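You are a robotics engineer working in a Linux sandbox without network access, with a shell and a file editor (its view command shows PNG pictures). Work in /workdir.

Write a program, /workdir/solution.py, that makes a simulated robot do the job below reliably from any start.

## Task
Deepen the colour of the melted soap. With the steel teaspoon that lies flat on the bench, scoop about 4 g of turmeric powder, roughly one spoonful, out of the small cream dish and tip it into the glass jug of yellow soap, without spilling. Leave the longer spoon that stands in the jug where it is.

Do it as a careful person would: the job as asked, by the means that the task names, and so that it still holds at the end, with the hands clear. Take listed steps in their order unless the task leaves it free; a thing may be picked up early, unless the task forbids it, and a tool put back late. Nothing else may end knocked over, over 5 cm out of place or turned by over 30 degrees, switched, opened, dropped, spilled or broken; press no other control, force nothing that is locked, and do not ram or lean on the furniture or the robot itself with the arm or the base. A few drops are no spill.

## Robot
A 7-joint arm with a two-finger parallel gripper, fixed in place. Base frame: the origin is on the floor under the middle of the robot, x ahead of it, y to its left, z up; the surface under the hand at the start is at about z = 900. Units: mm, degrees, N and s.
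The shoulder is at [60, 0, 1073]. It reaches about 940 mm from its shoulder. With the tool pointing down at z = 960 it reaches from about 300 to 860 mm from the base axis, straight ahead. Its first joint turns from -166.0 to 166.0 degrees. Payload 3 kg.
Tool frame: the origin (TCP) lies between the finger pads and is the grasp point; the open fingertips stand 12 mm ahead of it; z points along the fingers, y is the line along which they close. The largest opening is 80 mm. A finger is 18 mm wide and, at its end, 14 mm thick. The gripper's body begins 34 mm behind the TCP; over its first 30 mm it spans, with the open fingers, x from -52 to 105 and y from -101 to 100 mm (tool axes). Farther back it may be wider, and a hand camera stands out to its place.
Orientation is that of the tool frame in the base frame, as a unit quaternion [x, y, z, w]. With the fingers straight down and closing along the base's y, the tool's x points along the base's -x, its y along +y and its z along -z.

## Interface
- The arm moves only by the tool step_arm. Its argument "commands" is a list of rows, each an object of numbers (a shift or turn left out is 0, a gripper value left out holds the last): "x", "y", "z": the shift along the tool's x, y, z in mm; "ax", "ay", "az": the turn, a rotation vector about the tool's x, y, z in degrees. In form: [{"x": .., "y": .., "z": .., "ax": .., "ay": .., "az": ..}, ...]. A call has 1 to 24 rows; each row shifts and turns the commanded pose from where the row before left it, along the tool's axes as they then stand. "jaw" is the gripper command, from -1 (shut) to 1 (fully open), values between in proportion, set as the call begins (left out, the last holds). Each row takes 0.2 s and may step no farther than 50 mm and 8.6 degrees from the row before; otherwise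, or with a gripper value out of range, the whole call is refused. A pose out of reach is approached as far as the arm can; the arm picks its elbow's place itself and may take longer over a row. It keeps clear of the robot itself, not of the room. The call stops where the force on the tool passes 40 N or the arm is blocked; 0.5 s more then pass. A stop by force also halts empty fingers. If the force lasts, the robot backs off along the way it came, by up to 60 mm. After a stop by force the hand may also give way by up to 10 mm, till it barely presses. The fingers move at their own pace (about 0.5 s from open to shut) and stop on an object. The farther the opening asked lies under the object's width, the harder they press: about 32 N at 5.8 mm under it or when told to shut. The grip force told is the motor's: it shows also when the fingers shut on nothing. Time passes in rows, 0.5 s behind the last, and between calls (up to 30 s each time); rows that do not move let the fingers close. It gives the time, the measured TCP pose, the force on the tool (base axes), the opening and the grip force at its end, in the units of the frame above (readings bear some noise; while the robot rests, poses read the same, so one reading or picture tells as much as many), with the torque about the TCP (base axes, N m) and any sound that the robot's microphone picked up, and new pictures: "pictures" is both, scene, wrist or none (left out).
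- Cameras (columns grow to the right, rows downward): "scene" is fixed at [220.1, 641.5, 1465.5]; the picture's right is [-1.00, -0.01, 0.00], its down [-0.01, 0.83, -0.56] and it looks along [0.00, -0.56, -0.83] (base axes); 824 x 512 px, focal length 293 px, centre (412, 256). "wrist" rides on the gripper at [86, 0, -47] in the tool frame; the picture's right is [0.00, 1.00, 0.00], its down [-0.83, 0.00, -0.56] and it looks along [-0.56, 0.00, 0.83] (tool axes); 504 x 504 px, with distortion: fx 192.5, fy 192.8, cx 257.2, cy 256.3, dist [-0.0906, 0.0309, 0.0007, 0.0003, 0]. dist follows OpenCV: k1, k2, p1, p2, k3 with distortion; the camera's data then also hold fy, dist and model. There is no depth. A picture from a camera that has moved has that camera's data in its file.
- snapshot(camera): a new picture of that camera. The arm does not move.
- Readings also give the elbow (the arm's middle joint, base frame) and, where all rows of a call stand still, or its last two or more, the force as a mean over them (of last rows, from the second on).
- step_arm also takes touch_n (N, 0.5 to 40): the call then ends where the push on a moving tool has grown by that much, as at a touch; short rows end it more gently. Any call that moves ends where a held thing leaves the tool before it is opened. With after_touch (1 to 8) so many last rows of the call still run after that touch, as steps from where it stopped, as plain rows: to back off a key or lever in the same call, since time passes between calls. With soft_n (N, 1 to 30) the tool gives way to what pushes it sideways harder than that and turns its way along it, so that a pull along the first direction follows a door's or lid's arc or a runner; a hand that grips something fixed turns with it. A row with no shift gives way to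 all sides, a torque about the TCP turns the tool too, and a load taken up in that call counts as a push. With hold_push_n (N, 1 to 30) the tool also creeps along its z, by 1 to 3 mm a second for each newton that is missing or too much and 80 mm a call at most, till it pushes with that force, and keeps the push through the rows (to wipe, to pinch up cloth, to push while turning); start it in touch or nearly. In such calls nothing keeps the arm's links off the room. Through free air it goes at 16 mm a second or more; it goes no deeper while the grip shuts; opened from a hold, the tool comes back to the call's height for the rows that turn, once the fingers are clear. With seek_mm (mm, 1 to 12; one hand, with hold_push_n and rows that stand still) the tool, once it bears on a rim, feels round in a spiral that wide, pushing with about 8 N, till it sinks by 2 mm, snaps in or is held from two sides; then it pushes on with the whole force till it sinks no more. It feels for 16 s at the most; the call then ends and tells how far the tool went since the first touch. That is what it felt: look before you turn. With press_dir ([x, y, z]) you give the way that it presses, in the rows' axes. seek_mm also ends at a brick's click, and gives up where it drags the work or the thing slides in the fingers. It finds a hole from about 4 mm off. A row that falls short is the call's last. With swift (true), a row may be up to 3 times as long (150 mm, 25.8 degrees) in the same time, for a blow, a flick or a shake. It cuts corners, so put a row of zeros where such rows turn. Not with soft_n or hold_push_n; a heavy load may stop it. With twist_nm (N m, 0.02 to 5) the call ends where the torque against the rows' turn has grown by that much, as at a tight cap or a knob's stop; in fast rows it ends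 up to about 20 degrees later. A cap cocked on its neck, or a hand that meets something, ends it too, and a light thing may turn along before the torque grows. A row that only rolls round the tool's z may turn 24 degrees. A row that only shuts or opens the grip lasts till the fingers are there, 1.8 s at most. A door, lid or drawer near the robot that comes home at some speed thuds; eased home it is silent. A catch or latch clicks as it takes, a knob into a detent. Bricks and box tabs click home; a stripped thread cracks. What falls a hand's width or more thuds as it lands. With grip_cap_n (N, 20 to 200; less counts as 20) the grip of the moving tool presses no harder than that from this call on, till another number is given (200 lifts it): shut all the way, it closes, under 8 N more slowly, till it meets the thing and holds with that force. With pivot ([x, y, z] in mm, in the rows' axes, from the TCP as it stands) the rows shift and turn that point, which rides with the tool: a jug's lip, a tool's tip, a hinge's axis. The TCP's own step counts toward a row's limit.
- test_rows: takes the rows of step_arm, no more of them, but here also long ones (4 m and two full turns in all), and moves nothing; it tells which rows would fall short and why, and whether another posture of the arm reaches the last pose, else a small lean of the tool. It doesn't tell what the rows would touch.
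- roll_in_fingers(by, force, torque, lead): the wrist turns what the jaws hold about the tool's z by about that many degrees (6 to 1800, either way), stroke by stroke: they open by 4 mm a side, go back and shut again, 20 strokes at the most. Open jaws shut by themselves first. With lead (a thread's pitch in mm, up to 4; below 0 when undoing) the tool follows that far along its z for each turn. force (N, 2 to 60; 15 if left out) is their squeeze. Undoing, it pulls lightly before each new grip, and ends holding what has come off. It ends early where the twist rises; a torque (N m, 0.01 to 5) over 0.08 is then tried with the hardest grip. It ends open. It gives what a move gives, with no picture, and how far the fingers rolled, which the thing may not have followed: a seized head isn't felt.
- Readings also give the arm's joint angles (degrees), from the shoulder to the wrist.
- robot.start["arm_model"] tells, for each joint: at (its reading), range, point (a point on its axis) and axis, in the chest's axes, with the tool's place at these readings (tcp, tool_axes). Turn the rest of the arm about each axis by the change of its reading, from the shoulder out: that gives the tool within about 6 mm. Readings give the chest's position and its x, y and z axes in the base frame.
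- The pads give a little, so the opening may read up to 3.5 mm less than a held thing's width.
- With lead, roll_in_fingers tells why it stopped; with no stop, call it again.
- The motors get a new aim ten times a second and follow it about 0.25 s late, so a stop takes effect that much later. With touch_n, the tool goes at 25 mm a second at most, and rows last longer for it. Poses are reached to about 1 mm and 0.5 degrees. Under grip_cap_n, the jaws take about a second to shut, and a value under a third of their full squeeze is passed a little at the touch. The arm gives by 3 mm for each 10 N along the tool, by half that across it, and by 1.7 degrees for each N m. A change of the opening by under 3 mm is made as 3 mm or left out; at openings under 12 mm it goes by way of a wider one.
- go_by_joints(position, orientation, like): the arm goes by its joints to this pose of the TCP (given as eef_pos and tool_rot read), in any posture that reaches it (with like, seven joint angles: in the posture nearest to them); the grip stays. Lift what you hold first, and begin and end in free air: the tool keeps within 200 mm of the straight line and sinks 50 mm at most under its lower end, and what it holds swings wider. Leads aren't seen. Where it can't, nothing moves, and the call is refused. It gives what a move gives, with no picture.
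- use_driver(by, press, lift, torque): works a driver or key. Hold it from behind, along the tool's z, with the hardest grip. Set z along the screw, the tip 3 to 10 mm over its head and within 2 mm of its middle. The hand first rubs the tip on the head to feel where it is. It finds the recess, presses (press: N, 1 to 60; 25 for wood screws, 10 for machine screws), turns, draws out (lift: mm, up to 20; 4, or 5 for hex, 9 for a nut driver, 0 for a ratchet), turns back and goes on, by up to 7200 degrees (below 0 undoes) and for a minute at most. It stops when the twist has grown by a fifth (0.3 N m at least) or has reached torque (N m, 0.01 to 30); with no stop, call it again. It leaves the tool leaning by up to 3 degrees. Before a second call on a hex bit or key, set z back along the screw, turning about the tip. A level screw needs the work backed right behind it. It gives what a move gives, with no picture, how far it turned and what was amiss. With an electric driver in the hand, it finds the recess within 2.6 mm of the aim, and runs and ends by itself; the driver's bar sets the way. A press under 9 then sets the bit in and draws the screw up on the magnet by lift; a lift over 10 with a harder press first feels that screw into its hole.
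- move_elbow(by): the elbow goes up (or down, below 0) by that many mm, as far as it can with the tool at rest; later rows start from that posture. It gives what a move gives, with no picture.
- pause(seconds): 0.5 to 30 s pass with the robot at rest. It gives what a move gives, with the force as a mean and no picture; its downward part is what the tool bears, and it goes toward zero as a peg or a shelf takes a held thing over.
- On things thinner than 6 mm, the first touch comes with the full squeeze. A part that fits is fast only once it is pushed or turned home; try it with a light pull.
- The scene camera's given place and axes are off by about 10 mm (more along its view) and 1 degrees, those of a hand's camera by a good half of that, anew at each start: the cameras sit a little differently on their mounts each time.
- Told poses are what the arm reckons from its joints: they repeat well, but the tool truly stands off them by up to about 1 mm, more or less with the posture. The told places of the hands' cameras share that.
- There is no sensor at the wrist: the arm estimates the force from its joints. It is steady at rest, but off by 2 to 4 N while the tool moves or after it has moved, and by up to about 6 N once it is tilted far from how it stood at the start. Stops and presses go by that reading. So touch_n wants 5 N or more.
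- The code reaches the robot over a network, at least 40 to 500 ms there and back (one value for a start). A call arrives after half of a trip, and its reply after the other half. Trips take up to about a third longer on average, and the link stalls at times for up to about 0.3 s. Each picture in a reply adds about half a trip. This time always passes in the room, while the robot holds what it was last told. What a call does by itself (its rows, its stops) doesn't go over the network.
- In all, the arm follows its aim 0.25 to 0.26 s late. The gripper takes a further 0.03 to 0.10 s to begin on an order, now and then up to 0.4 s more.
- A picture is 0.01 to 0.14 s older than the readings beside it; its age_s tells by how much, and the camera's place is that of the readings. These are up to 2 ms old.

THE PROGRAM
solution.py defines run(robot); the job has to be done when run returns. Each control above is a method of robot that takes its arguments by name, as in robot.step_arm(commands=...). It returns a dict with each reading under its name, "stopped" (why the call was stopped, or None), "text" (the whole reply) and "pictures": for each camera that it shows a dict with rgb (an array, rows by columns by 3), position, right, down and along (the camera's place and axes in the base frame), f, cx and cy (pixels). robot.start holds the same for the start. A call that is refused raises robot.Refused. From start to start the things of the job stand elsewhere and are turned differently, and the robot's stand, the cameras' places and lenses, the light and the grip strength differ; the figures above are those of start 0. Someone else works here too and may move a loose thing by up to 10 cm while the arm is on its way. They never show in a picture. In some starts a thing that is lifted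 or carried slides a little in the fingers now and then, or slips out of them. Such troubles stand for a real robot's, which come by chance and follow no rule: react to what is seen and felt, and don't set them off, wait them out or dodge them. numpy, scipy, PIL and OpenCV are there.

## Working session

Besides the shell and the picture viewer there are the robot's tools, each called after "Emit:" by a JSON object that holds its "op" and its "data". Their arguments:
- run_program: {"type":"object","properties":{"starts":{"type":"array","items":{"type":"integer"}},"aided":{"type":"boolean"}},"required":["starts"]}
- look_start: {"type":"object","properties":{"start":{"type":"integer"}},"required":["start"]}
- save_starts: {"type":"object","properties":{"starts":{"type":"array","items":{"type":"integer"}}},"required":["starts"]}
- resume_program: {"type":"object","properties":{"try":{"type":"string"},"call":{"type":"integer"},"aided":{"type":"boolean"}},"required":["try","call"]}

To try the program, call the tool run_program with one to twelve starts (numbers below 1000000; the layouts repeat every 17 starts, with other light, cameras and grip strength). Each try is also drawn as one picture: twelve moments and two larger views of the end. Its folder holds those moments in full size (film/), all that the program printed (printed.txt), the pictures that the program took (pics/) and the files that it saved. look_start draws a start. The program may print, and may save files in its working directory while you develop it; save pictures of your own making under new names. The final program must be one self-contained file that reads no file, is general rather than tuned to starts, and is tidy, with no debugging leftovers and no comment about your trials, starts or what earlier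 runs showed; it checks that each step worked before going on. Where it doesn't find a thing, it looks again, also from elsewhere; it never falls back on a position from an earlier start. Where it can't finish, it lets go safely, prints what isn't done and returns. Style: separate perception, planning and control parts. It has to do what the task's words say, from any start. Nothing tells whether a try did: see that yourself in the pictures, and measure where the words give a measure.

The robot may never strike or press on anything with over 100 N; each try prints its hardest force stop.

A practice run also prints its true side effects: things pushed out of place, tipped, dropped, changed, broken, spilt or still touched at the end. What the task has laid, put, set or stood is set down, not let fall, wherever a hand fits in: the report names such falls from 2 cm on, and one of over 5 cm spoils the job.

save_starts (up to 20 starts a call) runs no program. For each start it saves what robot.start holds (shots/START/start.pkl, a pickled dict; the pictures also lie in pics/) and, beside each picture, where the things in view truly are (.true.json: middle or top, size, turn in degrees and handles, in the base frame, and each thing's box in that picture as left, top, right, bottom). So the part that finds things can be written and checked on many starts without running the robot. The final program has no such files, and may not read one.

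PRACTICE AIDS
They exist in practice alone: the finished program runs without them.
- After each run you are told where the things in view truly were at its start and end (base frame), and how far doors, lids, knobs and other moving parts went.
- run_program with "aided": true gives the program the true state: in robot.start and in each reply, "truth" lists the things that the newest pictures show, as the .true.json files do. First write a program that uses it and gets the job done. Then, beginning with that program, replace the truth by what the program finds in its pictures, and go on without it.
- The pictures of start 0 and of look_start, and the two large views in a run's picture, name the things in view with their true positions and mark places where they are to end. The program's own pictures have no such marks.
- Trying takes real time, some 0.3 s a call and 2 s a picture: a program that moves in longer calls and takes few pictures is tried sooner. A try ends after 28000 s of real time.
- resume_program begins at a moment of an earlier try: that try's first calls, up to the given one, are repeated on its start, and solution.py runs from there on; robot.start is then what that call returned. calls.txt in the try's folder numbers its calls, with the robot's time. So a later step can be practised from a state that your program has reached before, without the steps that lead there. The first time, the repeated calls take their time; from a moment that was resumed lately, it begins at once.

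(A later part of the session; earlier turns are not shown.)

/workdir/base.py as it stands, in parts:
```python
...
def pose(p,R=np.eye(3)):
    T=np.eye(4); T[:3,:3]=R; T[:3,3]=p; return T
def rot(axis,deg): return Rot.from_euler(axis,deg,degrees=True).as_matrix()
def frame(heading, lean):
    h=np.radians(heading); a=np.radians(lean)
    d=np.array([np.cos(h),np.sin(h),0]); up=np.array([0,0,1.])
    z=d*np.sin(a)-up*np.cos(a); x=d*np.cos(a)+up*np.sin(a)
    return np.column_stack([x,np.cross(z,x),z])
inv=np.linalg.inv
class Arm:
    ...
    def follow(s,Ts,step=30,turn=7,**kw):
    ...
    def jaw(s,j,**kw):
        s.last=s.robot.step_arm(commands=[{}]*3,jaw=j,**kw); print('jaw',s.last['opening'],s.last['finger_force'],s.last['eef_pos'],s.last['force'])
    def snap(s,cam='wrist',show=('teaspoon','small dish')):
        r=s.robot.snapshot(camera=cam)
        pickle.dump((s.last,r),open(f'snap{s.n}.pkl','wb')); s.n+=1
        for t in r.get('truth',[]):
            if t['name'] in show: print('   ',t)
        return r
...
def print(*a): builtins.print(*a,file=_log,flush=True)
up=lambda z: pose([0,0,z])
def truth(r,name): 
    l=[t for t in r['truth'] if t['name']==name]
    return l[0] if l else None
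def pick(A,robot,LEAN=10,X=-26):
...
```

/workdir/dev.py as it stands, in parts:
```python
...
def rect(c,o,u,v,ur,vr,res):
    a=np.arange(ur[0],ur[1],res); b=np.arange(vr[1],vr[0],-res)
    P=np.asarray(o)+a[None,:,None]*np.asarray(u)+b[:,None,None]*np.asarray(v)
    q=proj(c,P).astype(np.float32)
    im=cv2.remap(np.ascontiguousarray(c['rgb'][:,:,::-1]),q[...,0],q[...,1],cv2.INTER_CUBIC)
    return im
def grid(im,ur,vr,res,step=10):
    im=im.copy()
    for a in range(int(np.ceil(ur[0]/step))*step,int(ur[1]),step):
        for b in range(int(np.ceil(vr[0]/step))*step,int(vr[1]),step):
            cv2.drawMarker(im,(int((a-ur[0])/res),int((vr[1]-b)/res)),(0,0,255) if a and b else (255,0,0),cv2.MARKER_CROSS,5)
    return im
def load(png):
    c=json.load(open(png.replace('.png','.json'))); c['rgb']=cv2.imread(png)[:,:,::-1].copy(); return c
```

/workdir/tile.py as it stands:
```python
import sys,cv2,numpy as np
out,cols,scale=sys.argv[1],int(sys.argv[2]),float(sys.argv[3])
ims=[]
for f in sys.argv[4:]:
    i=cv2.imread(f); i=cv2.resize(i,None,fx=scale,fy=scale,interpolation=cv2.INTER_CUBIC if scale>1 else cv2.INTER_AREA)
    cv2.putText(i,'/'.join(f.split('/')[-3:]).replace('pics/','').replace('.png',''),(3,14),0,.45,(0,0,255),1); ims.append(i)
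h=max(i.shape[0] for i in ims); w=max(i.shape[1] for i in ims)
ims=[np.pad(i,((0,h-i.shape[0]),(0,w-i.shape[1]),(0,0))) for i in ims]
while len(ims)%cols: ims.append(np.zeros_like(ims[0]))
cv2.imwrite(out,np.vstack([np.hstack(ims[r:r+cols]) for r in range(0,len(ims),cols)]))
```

View /workdir/v/a.png

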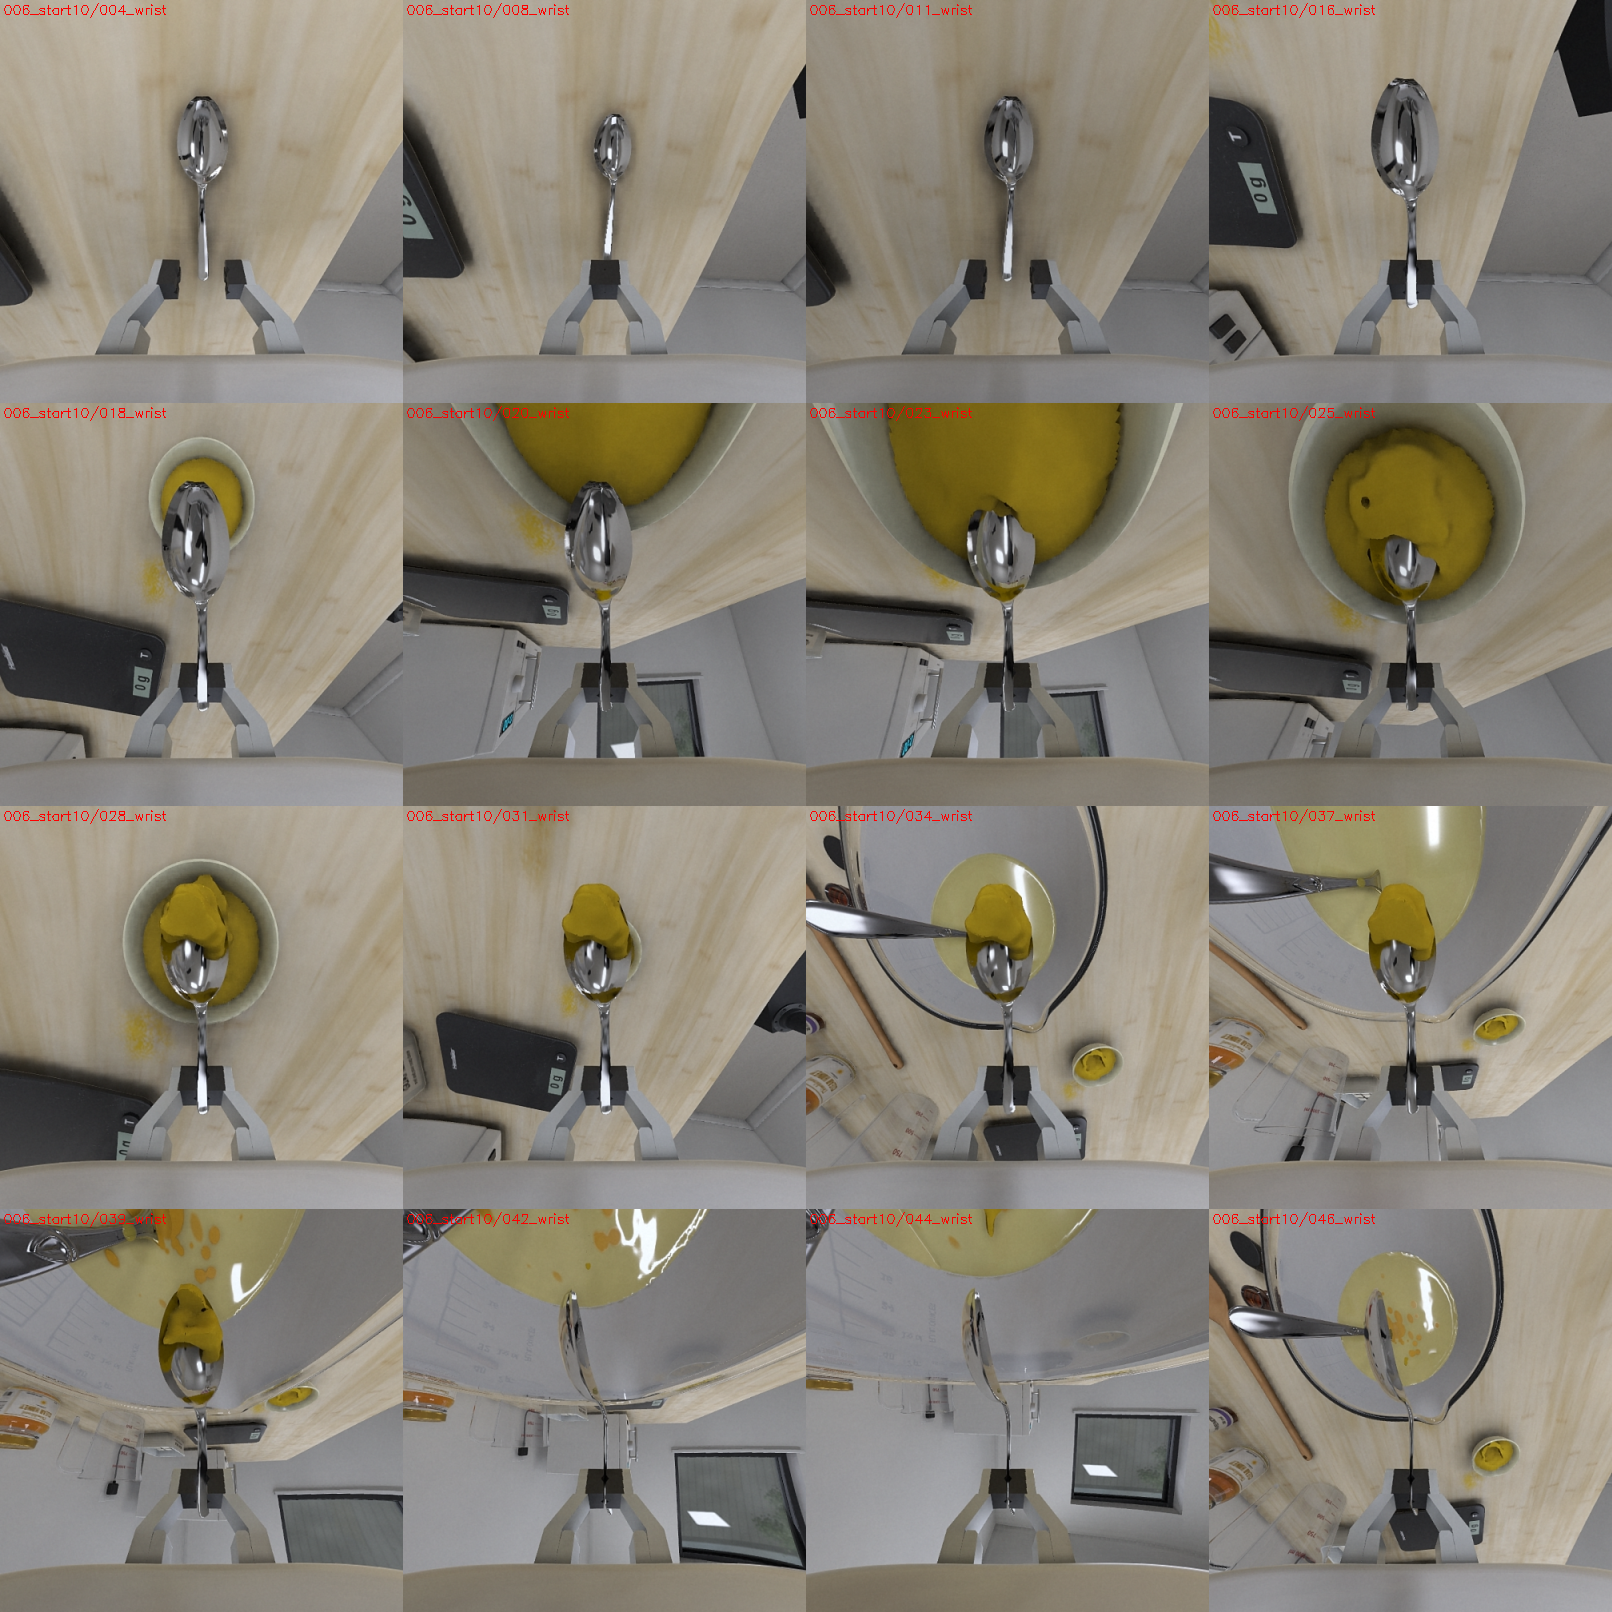

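```bash
cd /workdir; cat base.py > solution.py; cat >> solution.py <<'E'
def run(robot):
    A=Arm(robot)
    sp=truth(robot.start,'teaspoon')
    def get():
        return truth(A.snap(show=()),'teaspoon') or truth(A.snap('scene',show=()),'teaspoon')
    c=np.array(sp['centre']); c[2]=900
    A.follow(up(200)@pose(c,rot('z',sp['yaw']))@pose([0,0,0],frame(0,0)),jaw=-0.3)
    for LEAN,X in [(5,0),(5,-12),(5,0),(5,-12)]:
        print('=====',LEAN,X)
        a=np.radians(LEAN)
        G=pose([X-1*np.sin(a),0,12*np.cos(a)+9*np.sin(a)+1.0],frame(0,LEAN))
        for i in range(3):
            c=np.array(sp['centre']); c[2]=900
            S0=pose(c,rot('z',sp['yaw']))
            A.follow(up(25)@S0@G,jaw=-.3)
            s2=get()
            if s2['centre']==sp['centre']: break
            sp=s2
        A.follow(S0@G,step=4)
        A.jaw(-1)
        prev=None
        for k in range(24):
            T=pose([20*np.sin(k),20*np.cos(k)-20,0])@up(45)@S0@G
            A.follow(T,step=10)
            t=truth(A.last,'teaspoon')
            if t:
                rel=(inv(A.T)@np.r_[t['centre'],1])[:3]; hd=(inv(A.T)@np.r_[t['handles'][0],1])[:3]
                print('REL',A.last['t'],np.round(rel),np.round(hd),t['yaw']-sp['yaw'],t['tilt'],A.last['opening'],A.last['finger_force'])
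            if A.last['opening']<1: print('LOST'); break
        if A.last['opening']>1:
            A.follow(up(15)@S0@G,step=10);A.follow(up(0)@S0@G,step=4,touch_n=6)
        A.jaw(-.3)
        A.follow(up(60)@S0@G)
        sp=get(); print('END',sp['centre'],sp['yaw'],sp['tilt'])
E
cat > g2.py <<'E'
import sys,re
import numpy as np
for f in sys.argv[1:]:
    print(f); prev=None; n=0
    L=open(f).read().split('\n')
    for i,l in enumerate(L):
        if l.startswith('REL'):
            v=np.array([float(x) for x in re.findall(r'-?\d+\.?\d*',l)])
            if prev is None or np.abs(v[1:9]-prev[1:9]).max()>1.5 or abs(v[9]-prev[9])>.25: print(l); prev=v
            last=v[0]
        elif l.startswith(('=====','END','LOST')): print(l, last if l.startswith('END') else ''); prev=None
E
```

```text
(no output)
```

Emit:
{"op": "run_program", "data": {"starts": [10,11,0], "aided": true}}

```text
start 10: the program ran to its end; ended at 118 s after 106 calls; force stops 0; side effects: none; picture: runs/007_start10/film.png
truly, at the start (base frame, mm): teaspoon middle [-10.0, 581.0, 907.0], turned -40.0 degrees; small dish middle [234.0, 535.0, 916.0], turned -156.0 degrees; glass measuring jug middle [487.0, 461.0, 954.0], turned 152.0 degrees; kitchen scale tare button middle [137.0, 675.0, 919.0], slid to -0.0 (shut 0.0, open 2.0)
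truly, at the end (base frame, mm): teaspoon middle [-30.0, 564.0, 907.0], turned -42.0 degrees; small dish middle [234.0, 535.0, 916.0], turned -156.0 degrees; glass measuring jug middle [487.0, 461.0, 954.0], turned 152.0 degrees; kitchen scale tare button middle [137.0, 675.0, 919.0], slid to -0.0 (shut 0.0, open 2.0); kitchen scale middle [159.0, 774.0, 909.0], turned -45.0 degrees; microwave start button middle [15.0, 934.0, 946.0], slid to -0.0 (shut 0.0, open 2.0); microwave stop button middle [-16.0, 965.0, 946.0], slid to -0.0 (shut 0.0, open 2.0)
truly, parts that move: kitchen scale tare button slides from 0 (shut) to 2 (open) mm: -0 at the start, -0 to -0 on the way, -0 at the end; microwave start button slides from 0 (shut) to 2 (open) mm: -0 at the start, -0 to -0 on the way, -0 at the end; microwave stop button slides from 0 (shut) to 2 (open) mm: -0 at the start, -0 to -0 on the way, -0 at the end

start 11: the program ran to its end; ended at 107 s after 84 calls; force stops 0; side effects: none; picture: runs/007_start11/film.png
truly, at the start (base frame, mm): teaspoon middle [172.0, 556.0, 907.0], turned 177.0 degrees; small dish middle [175.0, 376.0, 916.0], turned 77.0 degrees; glass measuring jug middle [558.0, 461.0, 954.0], turned 152.0 degrees; kitchen scale tare button middle [208.0, 675.0, 919.0], slid to -0.0 (shut 0.0, open 2.0)
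truly, at the end (base frame, mm): teaspoon middle [214.0, 555.0, 907.0], turned 177.0 degrees; small dish middle [175.0, 376.0, 916.0], turned 77.0 degrees; glass measuring jug middle [558.0, 461.0, 954.0], turned 152.0 degrees; kitchen scale tare button middle [208.0, 675.0, 919.0], slid to -0.0 (shut 0.0, open 2.0); kitchen scale middle [230.0, 774.0, 909.0], turned -45.0 degrees; stirring spoon middle [567.0, 496.0, 965.0], turned -147.0 degrees; cube of soap base middle [365.0, 899.0, 916.0], turned -45.0 degrees; cube of soap base middle [342.0, 920.0, 916.0], turned -39.0 degrees; cube of soap base middle [319.0, 944.0, 916.0], turned -47.0 degrees; cube of soap base middle [388.0, 920.0, 916.0], turned -51.0 degrees; melting jug middle [516.0, 842.0, 972.0], turned -15.0 degrees; microwave time dial middle [64.0, 943.0, 1046.0], turned to 0.0 degrees (shut 0.0, open 330.0); cube of soap base middle [364.0, 944.0, 916.0], turned -42.0 degrees; cube of soap base middle [297.0, 965.0, 916.0], turned -37.0 degrees; soap base tub middle [353.0, 955.0, 925.0], turned -45.0 degrees; cube of soap base middle [342.0, 967.0, 916.0], turned -38.0 degrees
truly, parts that move: kitchen scale tare button slides from 0 (shut) to 2 (open) mm: -0 at the start, -0 to -0 on the way, -0 at the end; microwave time dial turns from 0 (shut) to 330 (open) degrees: 0 at the start, 0 to 0 on the way, 0 at the end; microwave start button slides from 0 (shut) to 2 (open) mm: -0 at the start, -0 to -0 on the way, -0 at the end; microwave stop button slides from 0 (shut) to 2 (open) mm: -0 at the start, -0 to -0 on the way, -0 at the end

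start 0: the program ran to its end; ended at 155 s after 108 calls; force stops 0; side effects: none; picture: runs/007_start0/film.png
truly, at the start (base frame, mm): teaspoon middle [92.0, 574.0, 907.0], turned -75.0 degrees; small dish middle [373.0, 630.0, 916.0], turned 153.0 degrees; glass measuring jug middle [558.0, 390.0, 954.0], turned 151.0 degrees; stirring spoon middle [567.0, 425.0, 965.0], turned -147.0 degrees; kitchen scale tare button middle [208.0, 604.0, 919.0], slid to -0.0 (shut 0.0, open 2.0); lemongrass oil bottle middle [645.0, 450.0, 939.0], turned -35.0 degrees
truly, at the end (base frame, mm): teaspoon middle [63.0, 570.0, 907.0], turned -74.0 degrees; small dish middle [373.0, 630.0, 916.0], turned 153.0 degrees; glass measuring jug middle [558.0, 390.0, 954.0], turned 151.0 degrees; kitchen scale tare button middle [208.0, 604.0, 919.0], slid to -0.0 (shut 0.0, open 2.0); kitchen scale middle [230.0, 704.0, 909.0], turned -45.0 degrees; soap base tub middle [354.0, 884.0, 925.0], turned -45.0 degrees
truly, parts that move: kitchen scale tare button slides from 0 (shut) to 2 (open) mm: -0 at the start, -0 to -0 on the way, -0 at the end
```

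```bash
cd /workdir; python3 g2.py runs/007_start*/log.txt
```

```text
runs/007_start0/log.txt
===== 5 0 
REL 12.6 [-10.   1.  49.] [-30.   1.  48.] 0.0 1 0.0 23.0
LOST 
END [90.0, 579.0, 907.0] -75.0 0 12.6
===== 5 -12 
REL 24.1 [12.  0.  8.] [-8.  0.  7.] 0.0 2 5.6 32.2
END [91.0, 580.0, 907.0] -75.0 0 54.6
===== 5 0 
REL 69.9 [0. 0. 7.] [-19.   0.   5.] -1.0 1 5.0 32.0
END [63.0, 571.0, 907.0] -76.0 18 101.2
===== 5 -12 
REL 116.3 [12. -0.  7.] [-7.  0.  7.] 2.0 18 5.6 31.8
END [63.0, 570.0, 907.0] -74.0 18 147.2
runs/007_start10/log.txt
===== 5 0 
REL 11.7 [-1. -0.  7.] [-20.   0.   5.] 0.0 3 5.1 34.8
END [-10.0, 582.0, 907.0] -40.0 0 35.2
===== 5 -12 
REL 47.2 [12. -0.  8.] [-8. -0.  8.] -1.0 1 6.0 34.6
END [-10.0, 582.0, 907.0] -41.0 0 71.0
===== 5 0 
REL 82.9 [-0.  0.  8.] [-20.   0.   6.] 0.0 0 5.1 34.8
REL 84.1 [-33.  -0.  50.] [-52.  -0.  48.] 0.0 0 0.0 27.2
LOST 
END [-14.0, 591.0, 907.0] -41.0 0 84.1
===== 5 -12 
REL 92.8 [11. -0.  7.] [-8.  0.  6.] 0.0 0 5.7 35.2
REL 115.3 [-13.   1.  49.] [-31.   1.  47.] -1.0 3 0.0 16.9
LOST 
END [-30.0, 564.0, 907.0] -42.0 0 115.3
runs/007_start11/log.txt
===== 5 0 
REL 10.5 [0. 0. 7.] [-20.   0.   5.] 0.0 0 5.1 32.5
END [173.0, 556.0, 907.0] 177.0 0 37.6
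===== 5 -12 
REL 51.3 [12. -0.  8.] [-7.  0.  6.] -1.0 0 6.2 33.6
END [173.0, 556.0, 907.0] 176.0 0 78.5
===== 5 0 
REL 92.3 [-23.   2.  43.] [-42.   4.  43.] 3.0 7 6.6 0.1
REL 93.0 [-25.   5.  49.] [-44.   5.  48.] 2.0 5 0.0 24.9
LOST 
END [196.0, 558.0, 907.0] 178.0 5 93.0
===== 5 -12 
REL 103.4 [-11.  -1.  51.] [-31.  -1.  49.] -1.0 2 0.0 25.8
LOST 
END [214.0, 555.0, 907.0] 177.0 0 103.4
```

```bash
cd /workdir; cat base.py > solution.py; cat >> solution.py <<'E'
def run(robot):
    A=Arm(robot)
    S0,G=pick(A,robot,10,-20)
    T={t['name']:t for t in robot.start['truth']}
    dish=np.array(T['small dish']['centre']); dish[2]=900
    H=-40
    D=pose(dish,rot('z',H))
    TIP=np.array([70,0,10.])
    def at(F,x,z,pitch): return F@pose([x,0,z],rot('y',pitch))@pose(-TIP)@G
    A.follow(at(D,-5,100,0)); A.snap()
    A.follow(at(D,-12,35,45))
    A.follow([at(D,-5,22,45),at(D,5,12,42)],step=3,turn=2)
    A.follow([at(D,15,11,33),at(D,22,15,22)],step=3,turn=2); A.snap()
    A.follow([at(D,26,24,10),at(D,26,36,0),at(D,24,50,-3)],step=3,turn=2); A.snap()
    A.snap('scene')
    A.follow(at(D,24,80,-3),step=10); A.snap()
    b=np.array(T['kitchen scale tare button']['centre'])
    sc=b+[22,99,0]; sc[2]=918
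    J=pose(sc,rot('z',-40))
    A.follow(at(J,15,60,-3),step=15,turn=3); A.snap()
    A.follow(at(J,10,20,20),step=10,turn=3); A.snap()
    A.follow(at(J,5,15,40),step=10,turn=3); A.snap()
    A.follow(at(J,0,15,55),step=10,turn=3); A.snap()
    A.follow(at(J,0,20,70),step=10,turn=3); A.snap()
    A.follow(at(J,15,120,0)); A.snap(); A.snap('scene')
    A.follow(up(100)@S0@G)
    A.follow([up(10)@S0@G]); A.follow(up(0)@S0@G,step=4); A.jaw(-.3)
    A.follow(up(150)@S0@G); A.snap()
E
```

```text
(no output)
```

Emit:
{"op": "run_program", "data": {"starts": [3], "aided": true}}

```text
start 3: the program ran to its end; ended at 53 s after 38 calls; force stops 0; side effects: something was spilt; picture: runs/008_start3/film.png
truly, at the start (base frame, mm): teaspoon middle [111.0, 477.0, 907.0], turned -65.0 degrees; small dish middle [196.0, 313.0, 916.0], turned 77.0 degrees; glass measuring jug middle [487.0, 461.0, 954.0], turned 152.0 degrees; kitchen scale tare button middle [137.0, 675.0, 919.0], slid to -0.0 (shut 0.0, open 2.0); kitchen scale middle [159.0, 774.0, 909.0], turned -45.0 degrees
truly, at the end (base frame, mm): teaspoon middle [113.0, 423.0, 907.0], turned -65.0 degrees; small dish middle [196.0, 313.0, 916.0], turned 77.0 degrees; glass measuring jug middle [487.0, 461.0, 954.0], turned 152.0 degrees; kitchen scale tare button middle [137.0, 675.0, 919.0], slid to -0.0 (shut 0.0, open 2.0); kitchen scale middle [159.0, 774.0, 909.0], turned -45.0 degrees; stirring spoon middle [496.0, 496.0, 965.0], turned -147.0 degrees
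truly, parts that move: kitchen scale tare button slides from 0 (shut) to 2 (open) mm: -0 at the start, -0 to -0 on the way, -0 at the end; microwave door turns from 0 (shut) to 100 (open) degrees: 0 at the start, 0 to 0 on the way, 0 at the end; microwave start button slides from 0 (shut) to 2 (open) mm: -0 at the start, -0 to -0 on the way, -0 at the end; microwave stop button slides from 0 (shut) to 2 (open) mm: -0 at the start, -0 to -0 on the way, -0 at the end; microwave time dial turns from 0 (shut) to 330 (open) degrees: 0 at the start, 0 to 0 on the way, 0 at the end
```

```bash
cd /workdir; python3 tile.py v/a.png 4 0.8 $(ls runs/008_start3/pics/*wrist.png | sed -n 4,15p)
```

```text
(no output)
```

View /workdir/v/a.png

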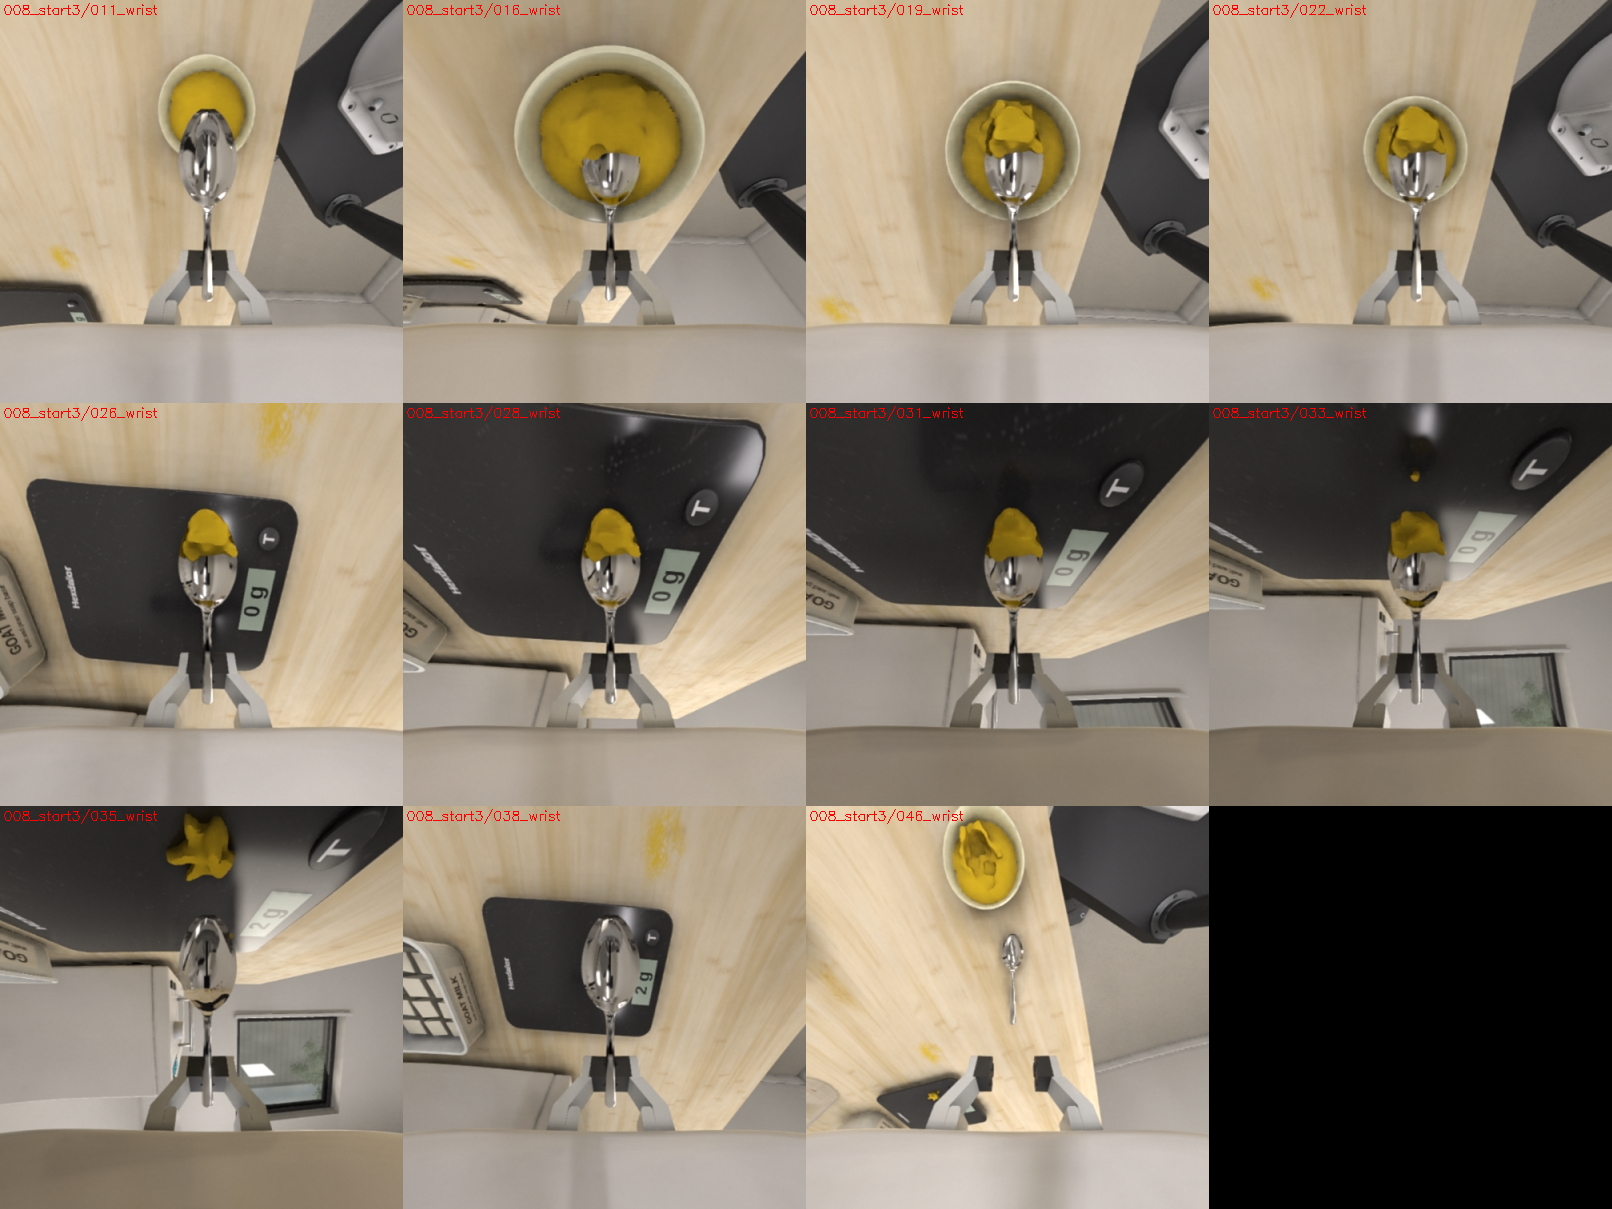

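```bash
cd /workdir; cat base.py > solution.py; cat >> solution.py <<'E'
def run(robot):
    A=Arm(robot)
    T={t['name']:t for t in robot.start['truth']}
    dish=np.array(T['small dish']['centre']); dish[2]=900
    r=robot.test_rows(commands=[dict(z=100),dict(az=170),dict(x=-900)]); print(r)
    r=robot.test_rows(commands=[dict(z=100),dict(az=-100)]); print(r)
    A.follow(pose(dish+[0,0,200],frame(135,0)))
    for h,ln,d,z in [(135,-15,25,50),(135,0,20,25)]:
        F=frame(h,ln)
        A.follow(pose(dish+F[:,0]*[d,d,0]+[0,0,z+20],F)); A.snap()
    F=frame(135,-12)
    A.follow(pose(dish+[-70,70,60],F)); A.follow(pose(dish+[-70,70,20],F)); A.snap()
    A.follow(pose(dish+[-70,70,200],frame(135,0)))
    jug=np.array(T['glass measuring jug']['centre']); jug[2]=900
    for h,ln,off in [(180,20,[30,0,200]),(225,10,[-60,-60,170]),(300,20,[-70,70,180])]:
        A.follow(pose(jug+off,frame(h,ln))); A.snap()
    sp=T['teaspoon']; c=np.array(sp['centre'])
    P=pose(c+[0,0,150],frame(sp['yaw'],20)); t0=A.last['t']
    A.last=robot.go_by_joints(position=list(P[:3,3]),orientation=list(Rot.from_matrix(P[:3,:3]).as_quat())); print(t0,P[:3,3],A.last['text'],A.last.keys())
    P=pose(c+[0,0,150],frame(135,20)); t0=A.last['t']
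    try:
        A.last=robot.go_by_joints(position=list(P[:3,3]),orientation=list(Rot.from_matrix(P[:3,:3]).as_quat())); print(t0,P[:3,3],A.last['text'])
    except robot.Refused as e: print('refused',e)
E
```

```text
(no output)
```

Emit:
{"op": "run_program", "data": {"starts": [9], "aided": true}}

```text
start 9: the program ran to its end; ended at 25 s after 19 calls; force stops 0; side effects: none; picture: runs/009_start9/film.png
truly, at the start (base frame, mm): teaspoon middle [57.0, 576.0, 907.0], turned -132.0 degrees; small dish middle [406.0, 329.0, 916.0], turned -85.0 degrees; glass measuring jug middle [558.0, 461.0, 954.0], turned 152.0 degrees; kitchen scale tare button middle [208.0, 675.0, 919.0], slid to -0.0 (shut 0.0, open 2.0)
truly, at the end (base frame, mm): teaspoon middle [57.0, 576.0, 907.0], turned -132.0 degrees; small dish middle [406.0, 329.0, 916.0], turned -85.0 degrees; glass measuring jug middle [558.0, 461.0, 954.0], turned 152.0 degrees; kitchen scale tare button middle [208.0, 675.0, 919.0], slid to -0.0 (shut 0.0, open 2.0); kitchen scale middle [230.0, 774.0, 909.0], turned -45.0 degrees
truly, parts that move: kitchen scale tare button slides from 0 (shut) to 2 (open) mm: -0 at the start, -0 to -0 on the way, -0 at the end; spray button slides from 0 (shut) to 6 (open) mm: -0 at the start, -0 to -0 on the way, -0 at the end
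```

```bash
cd /workdir; grep -v "^    {" runs/009_start9/log.txt | grep -v ^goto | cut -c1-700; ls runs/009_start9/pics/*wrist.png; python3 tile.py v/a.png 3 0.9 $(ls runs/009_start9/pics/*wrist.png | sed -n 2,7p)
```

```text
{'stopped': None, 'text': "would fall short: row 2, 3 (row 2: the arm would meet the robot's body; short by 0.0 mm and 103.0 degrees; no clear posture reaches the last pose from here)", 'would fall short': "row 2, 3 (row 2: the arm would meet the robot's body; short by 0.0 mm and 103.0 degrees; no clear posture reaches the last pose from here)", 'truth': [{'name': 'teaspoon', 'centre': [57.0, 576.0, 907.0], 'size': [140.0, 29.0, 14.0], 'yaw': -132.0, 'tilt': 0, 'foot_top_z': [900.0, 914.0], 'handles': [[70.0, 591.0, 907.0]]}, {'name': 'small dish', 'centre': [406.0, 329.0, 916.0], 'size': [81.0, 81.0, 32.0], 'yaw': -85.0, 'tilt': 0, 'foot_top_z': [900.0, 932.0]}, {'name': 'glass measuring ju
{'stopped': None, 'text': 'every row is in reach', 'every row is in reach': '', 'truth': [{'name': 'teaspoon', 'centre': [57.0, 576.0, 907.0], 'size': [140.0, 29.0, 14.0], 'yaw': -132.0, 'tilt': 0, 'foot_top_z': [900.0, 914.0], 'handles': [[70.0, 591.0, 907.0]]}, {'name': 'small dish', 'centre': [406.0, 329.0, 916.0], 'size': [81.0, 81.0, 32.0], 'yaw': -85.0, 'tilt': 0, 'foot_top_z': [900.0, 932.0]}, {'name': 'glass measuring jug', 'centre': [558.0, 461.0, 954.0], 'size': [220.0, 159.0, 109.0], 'yaw': 152.0, 'tilt': 0, 'foot_top_z': [900.0, 1009.0], 'handles': [[649.0, 412.0, 966.0]]}, {'name': 'kitchen scale tare button', 'centre': [208.0, 675.0, 919.0], 'handles': [[208.0, 675.0, 921.0]], 
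17.9 [  57.  576. 1057.] t: 21.0
eef_pos: [56.9, 576.1, 1057.1]
tool_rot: [-0.401, 0.9, -0.07, -0.158]
force: [3.1, 0.0, -0.8]
ft_torque: [0.13, 0.33, -0.12]
opening: 80.1
finger_force: 0.0
joint angles: [103.8, 15.7, -19.7, 98.9, 17.0, 83.0, 31.5]
elbow: [48.8, 162.0, 1356.2]
chest position: [0.2, 0.3, 1072.9]
chest axes: [[1.0, 0.0001, 0.0], [-0.0001, 1.0, 0.0], [0.0, 0.0, 1.0]] dict_keys(['stopped', 'text', 't', 'eef_pos', 'tool_rot', 'force', 'ft_torque', 'opening', 'finger_force', 'joint angles', 'elbow', 'chest position', 'chest axes', 'truth', 'pictures'])
21.0 [  57.  576. 1057.] t: 24.9
eef_pos: [57.1, 575.9, 1056.9]
tool_rot: [0.376, 0.911, 0.067, -0.159]
force: [2.4, -0.8, 0.5]
ft_torque: [0.1, 0.14, -0.03]
opening: 80.1
finger_force: 0.1
joint angles: [-5.4, -18.1, 88.4, 123.0, 43.7, 52.1, 103.7]
elbow: [-28.0, 91.0, 1374.0]
chest position: [0.2, 0.3, 1072.9]
chest axes: [[1.0, 0.0, 0.0], [0.0, 1.0, 0.0], [0.0, 0.0, 1.0]]
runs/009_start9/pics/000_wrist.png
runs/009_start9/pics/005_wrist.png
runs/009_start9/pics/008_wrist.png
runs/009_start9/pics/011_wrist.png
runs/009_start9/pics/015_wrist.png
runs/009_start9/pics/017_wrist.png
runs/009_start9/pics/020_wrist.png
```

View /workdir/v/a.png

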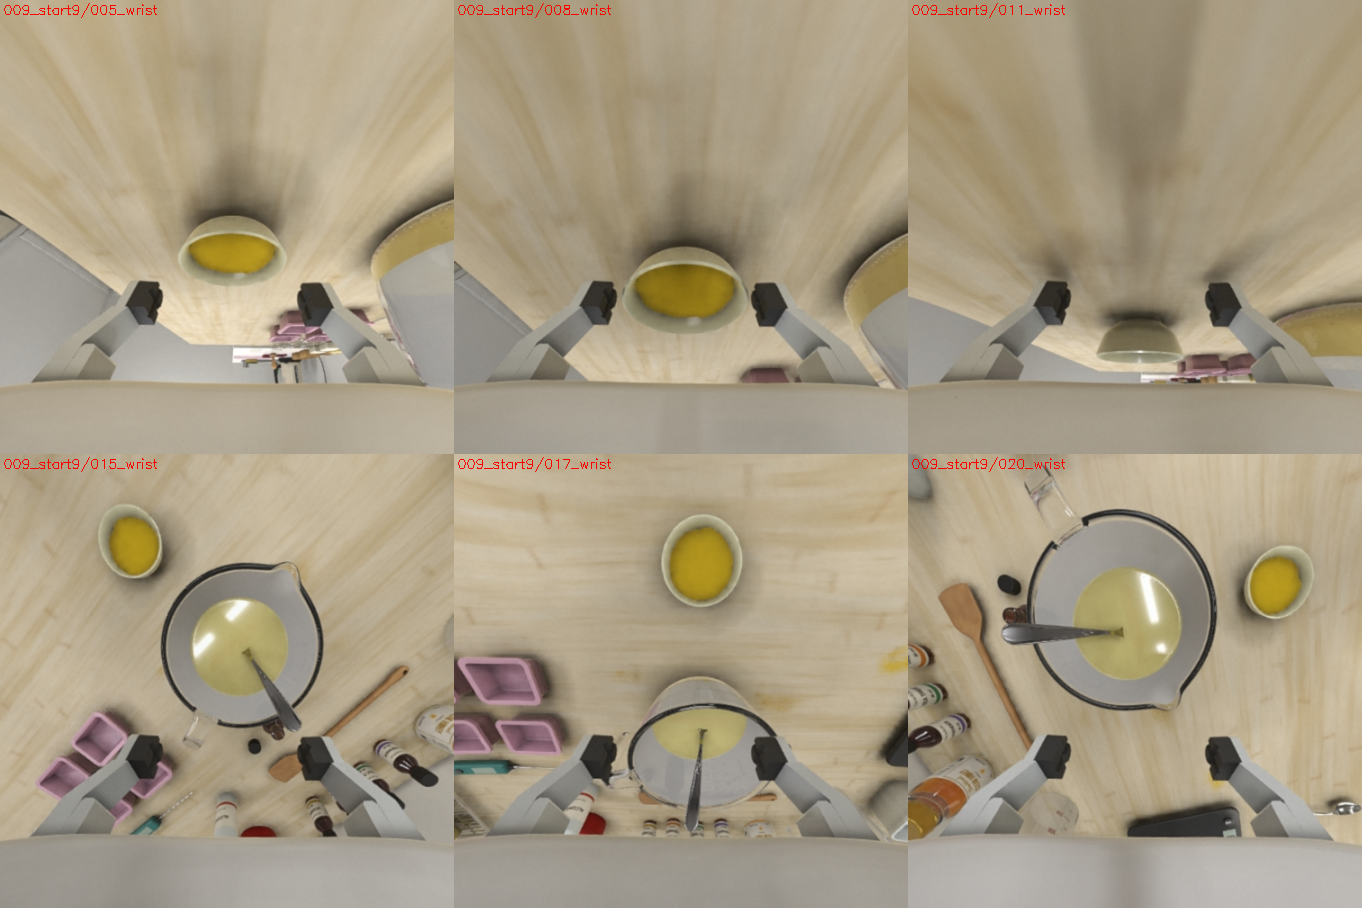

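```bash
cd /workdir; cat > m1.py <<'E'
from dev import *
h=np.radians(135); d=np.array([np.cos(h),np.sin(h),0]); n=np.array([-d[1],d[0],0])
c=load('runs/009_start9/pics/011_wrist.png'); print(c['position'])
ur=(-60,60); vr=(-15,50)
a=grid(rect(c,[406,329,900],n,[0,0,1],ur,vr,.1),ur,vr,.1)
ims=[]
for k,z in [(15,1008),(20,1008),(15,922),(20,922)]:
    c=load(f'runs/009_start9/pics/{k:03d}_wrist.png')
    ims.append(grid(rect(c,[558,461,z],[1,0,0],[0,1,0],(-120,120),(-100,100),.4),(-120,120),(-100,100),.4,20))
cv2.imwrite('v/a.png',np.vstack([a,np.hstack(ims[:2]),np.hstack(ims[2:])]))
E
python3 m1.py
```

```text
[269.0, 465.2, 948.2]
```

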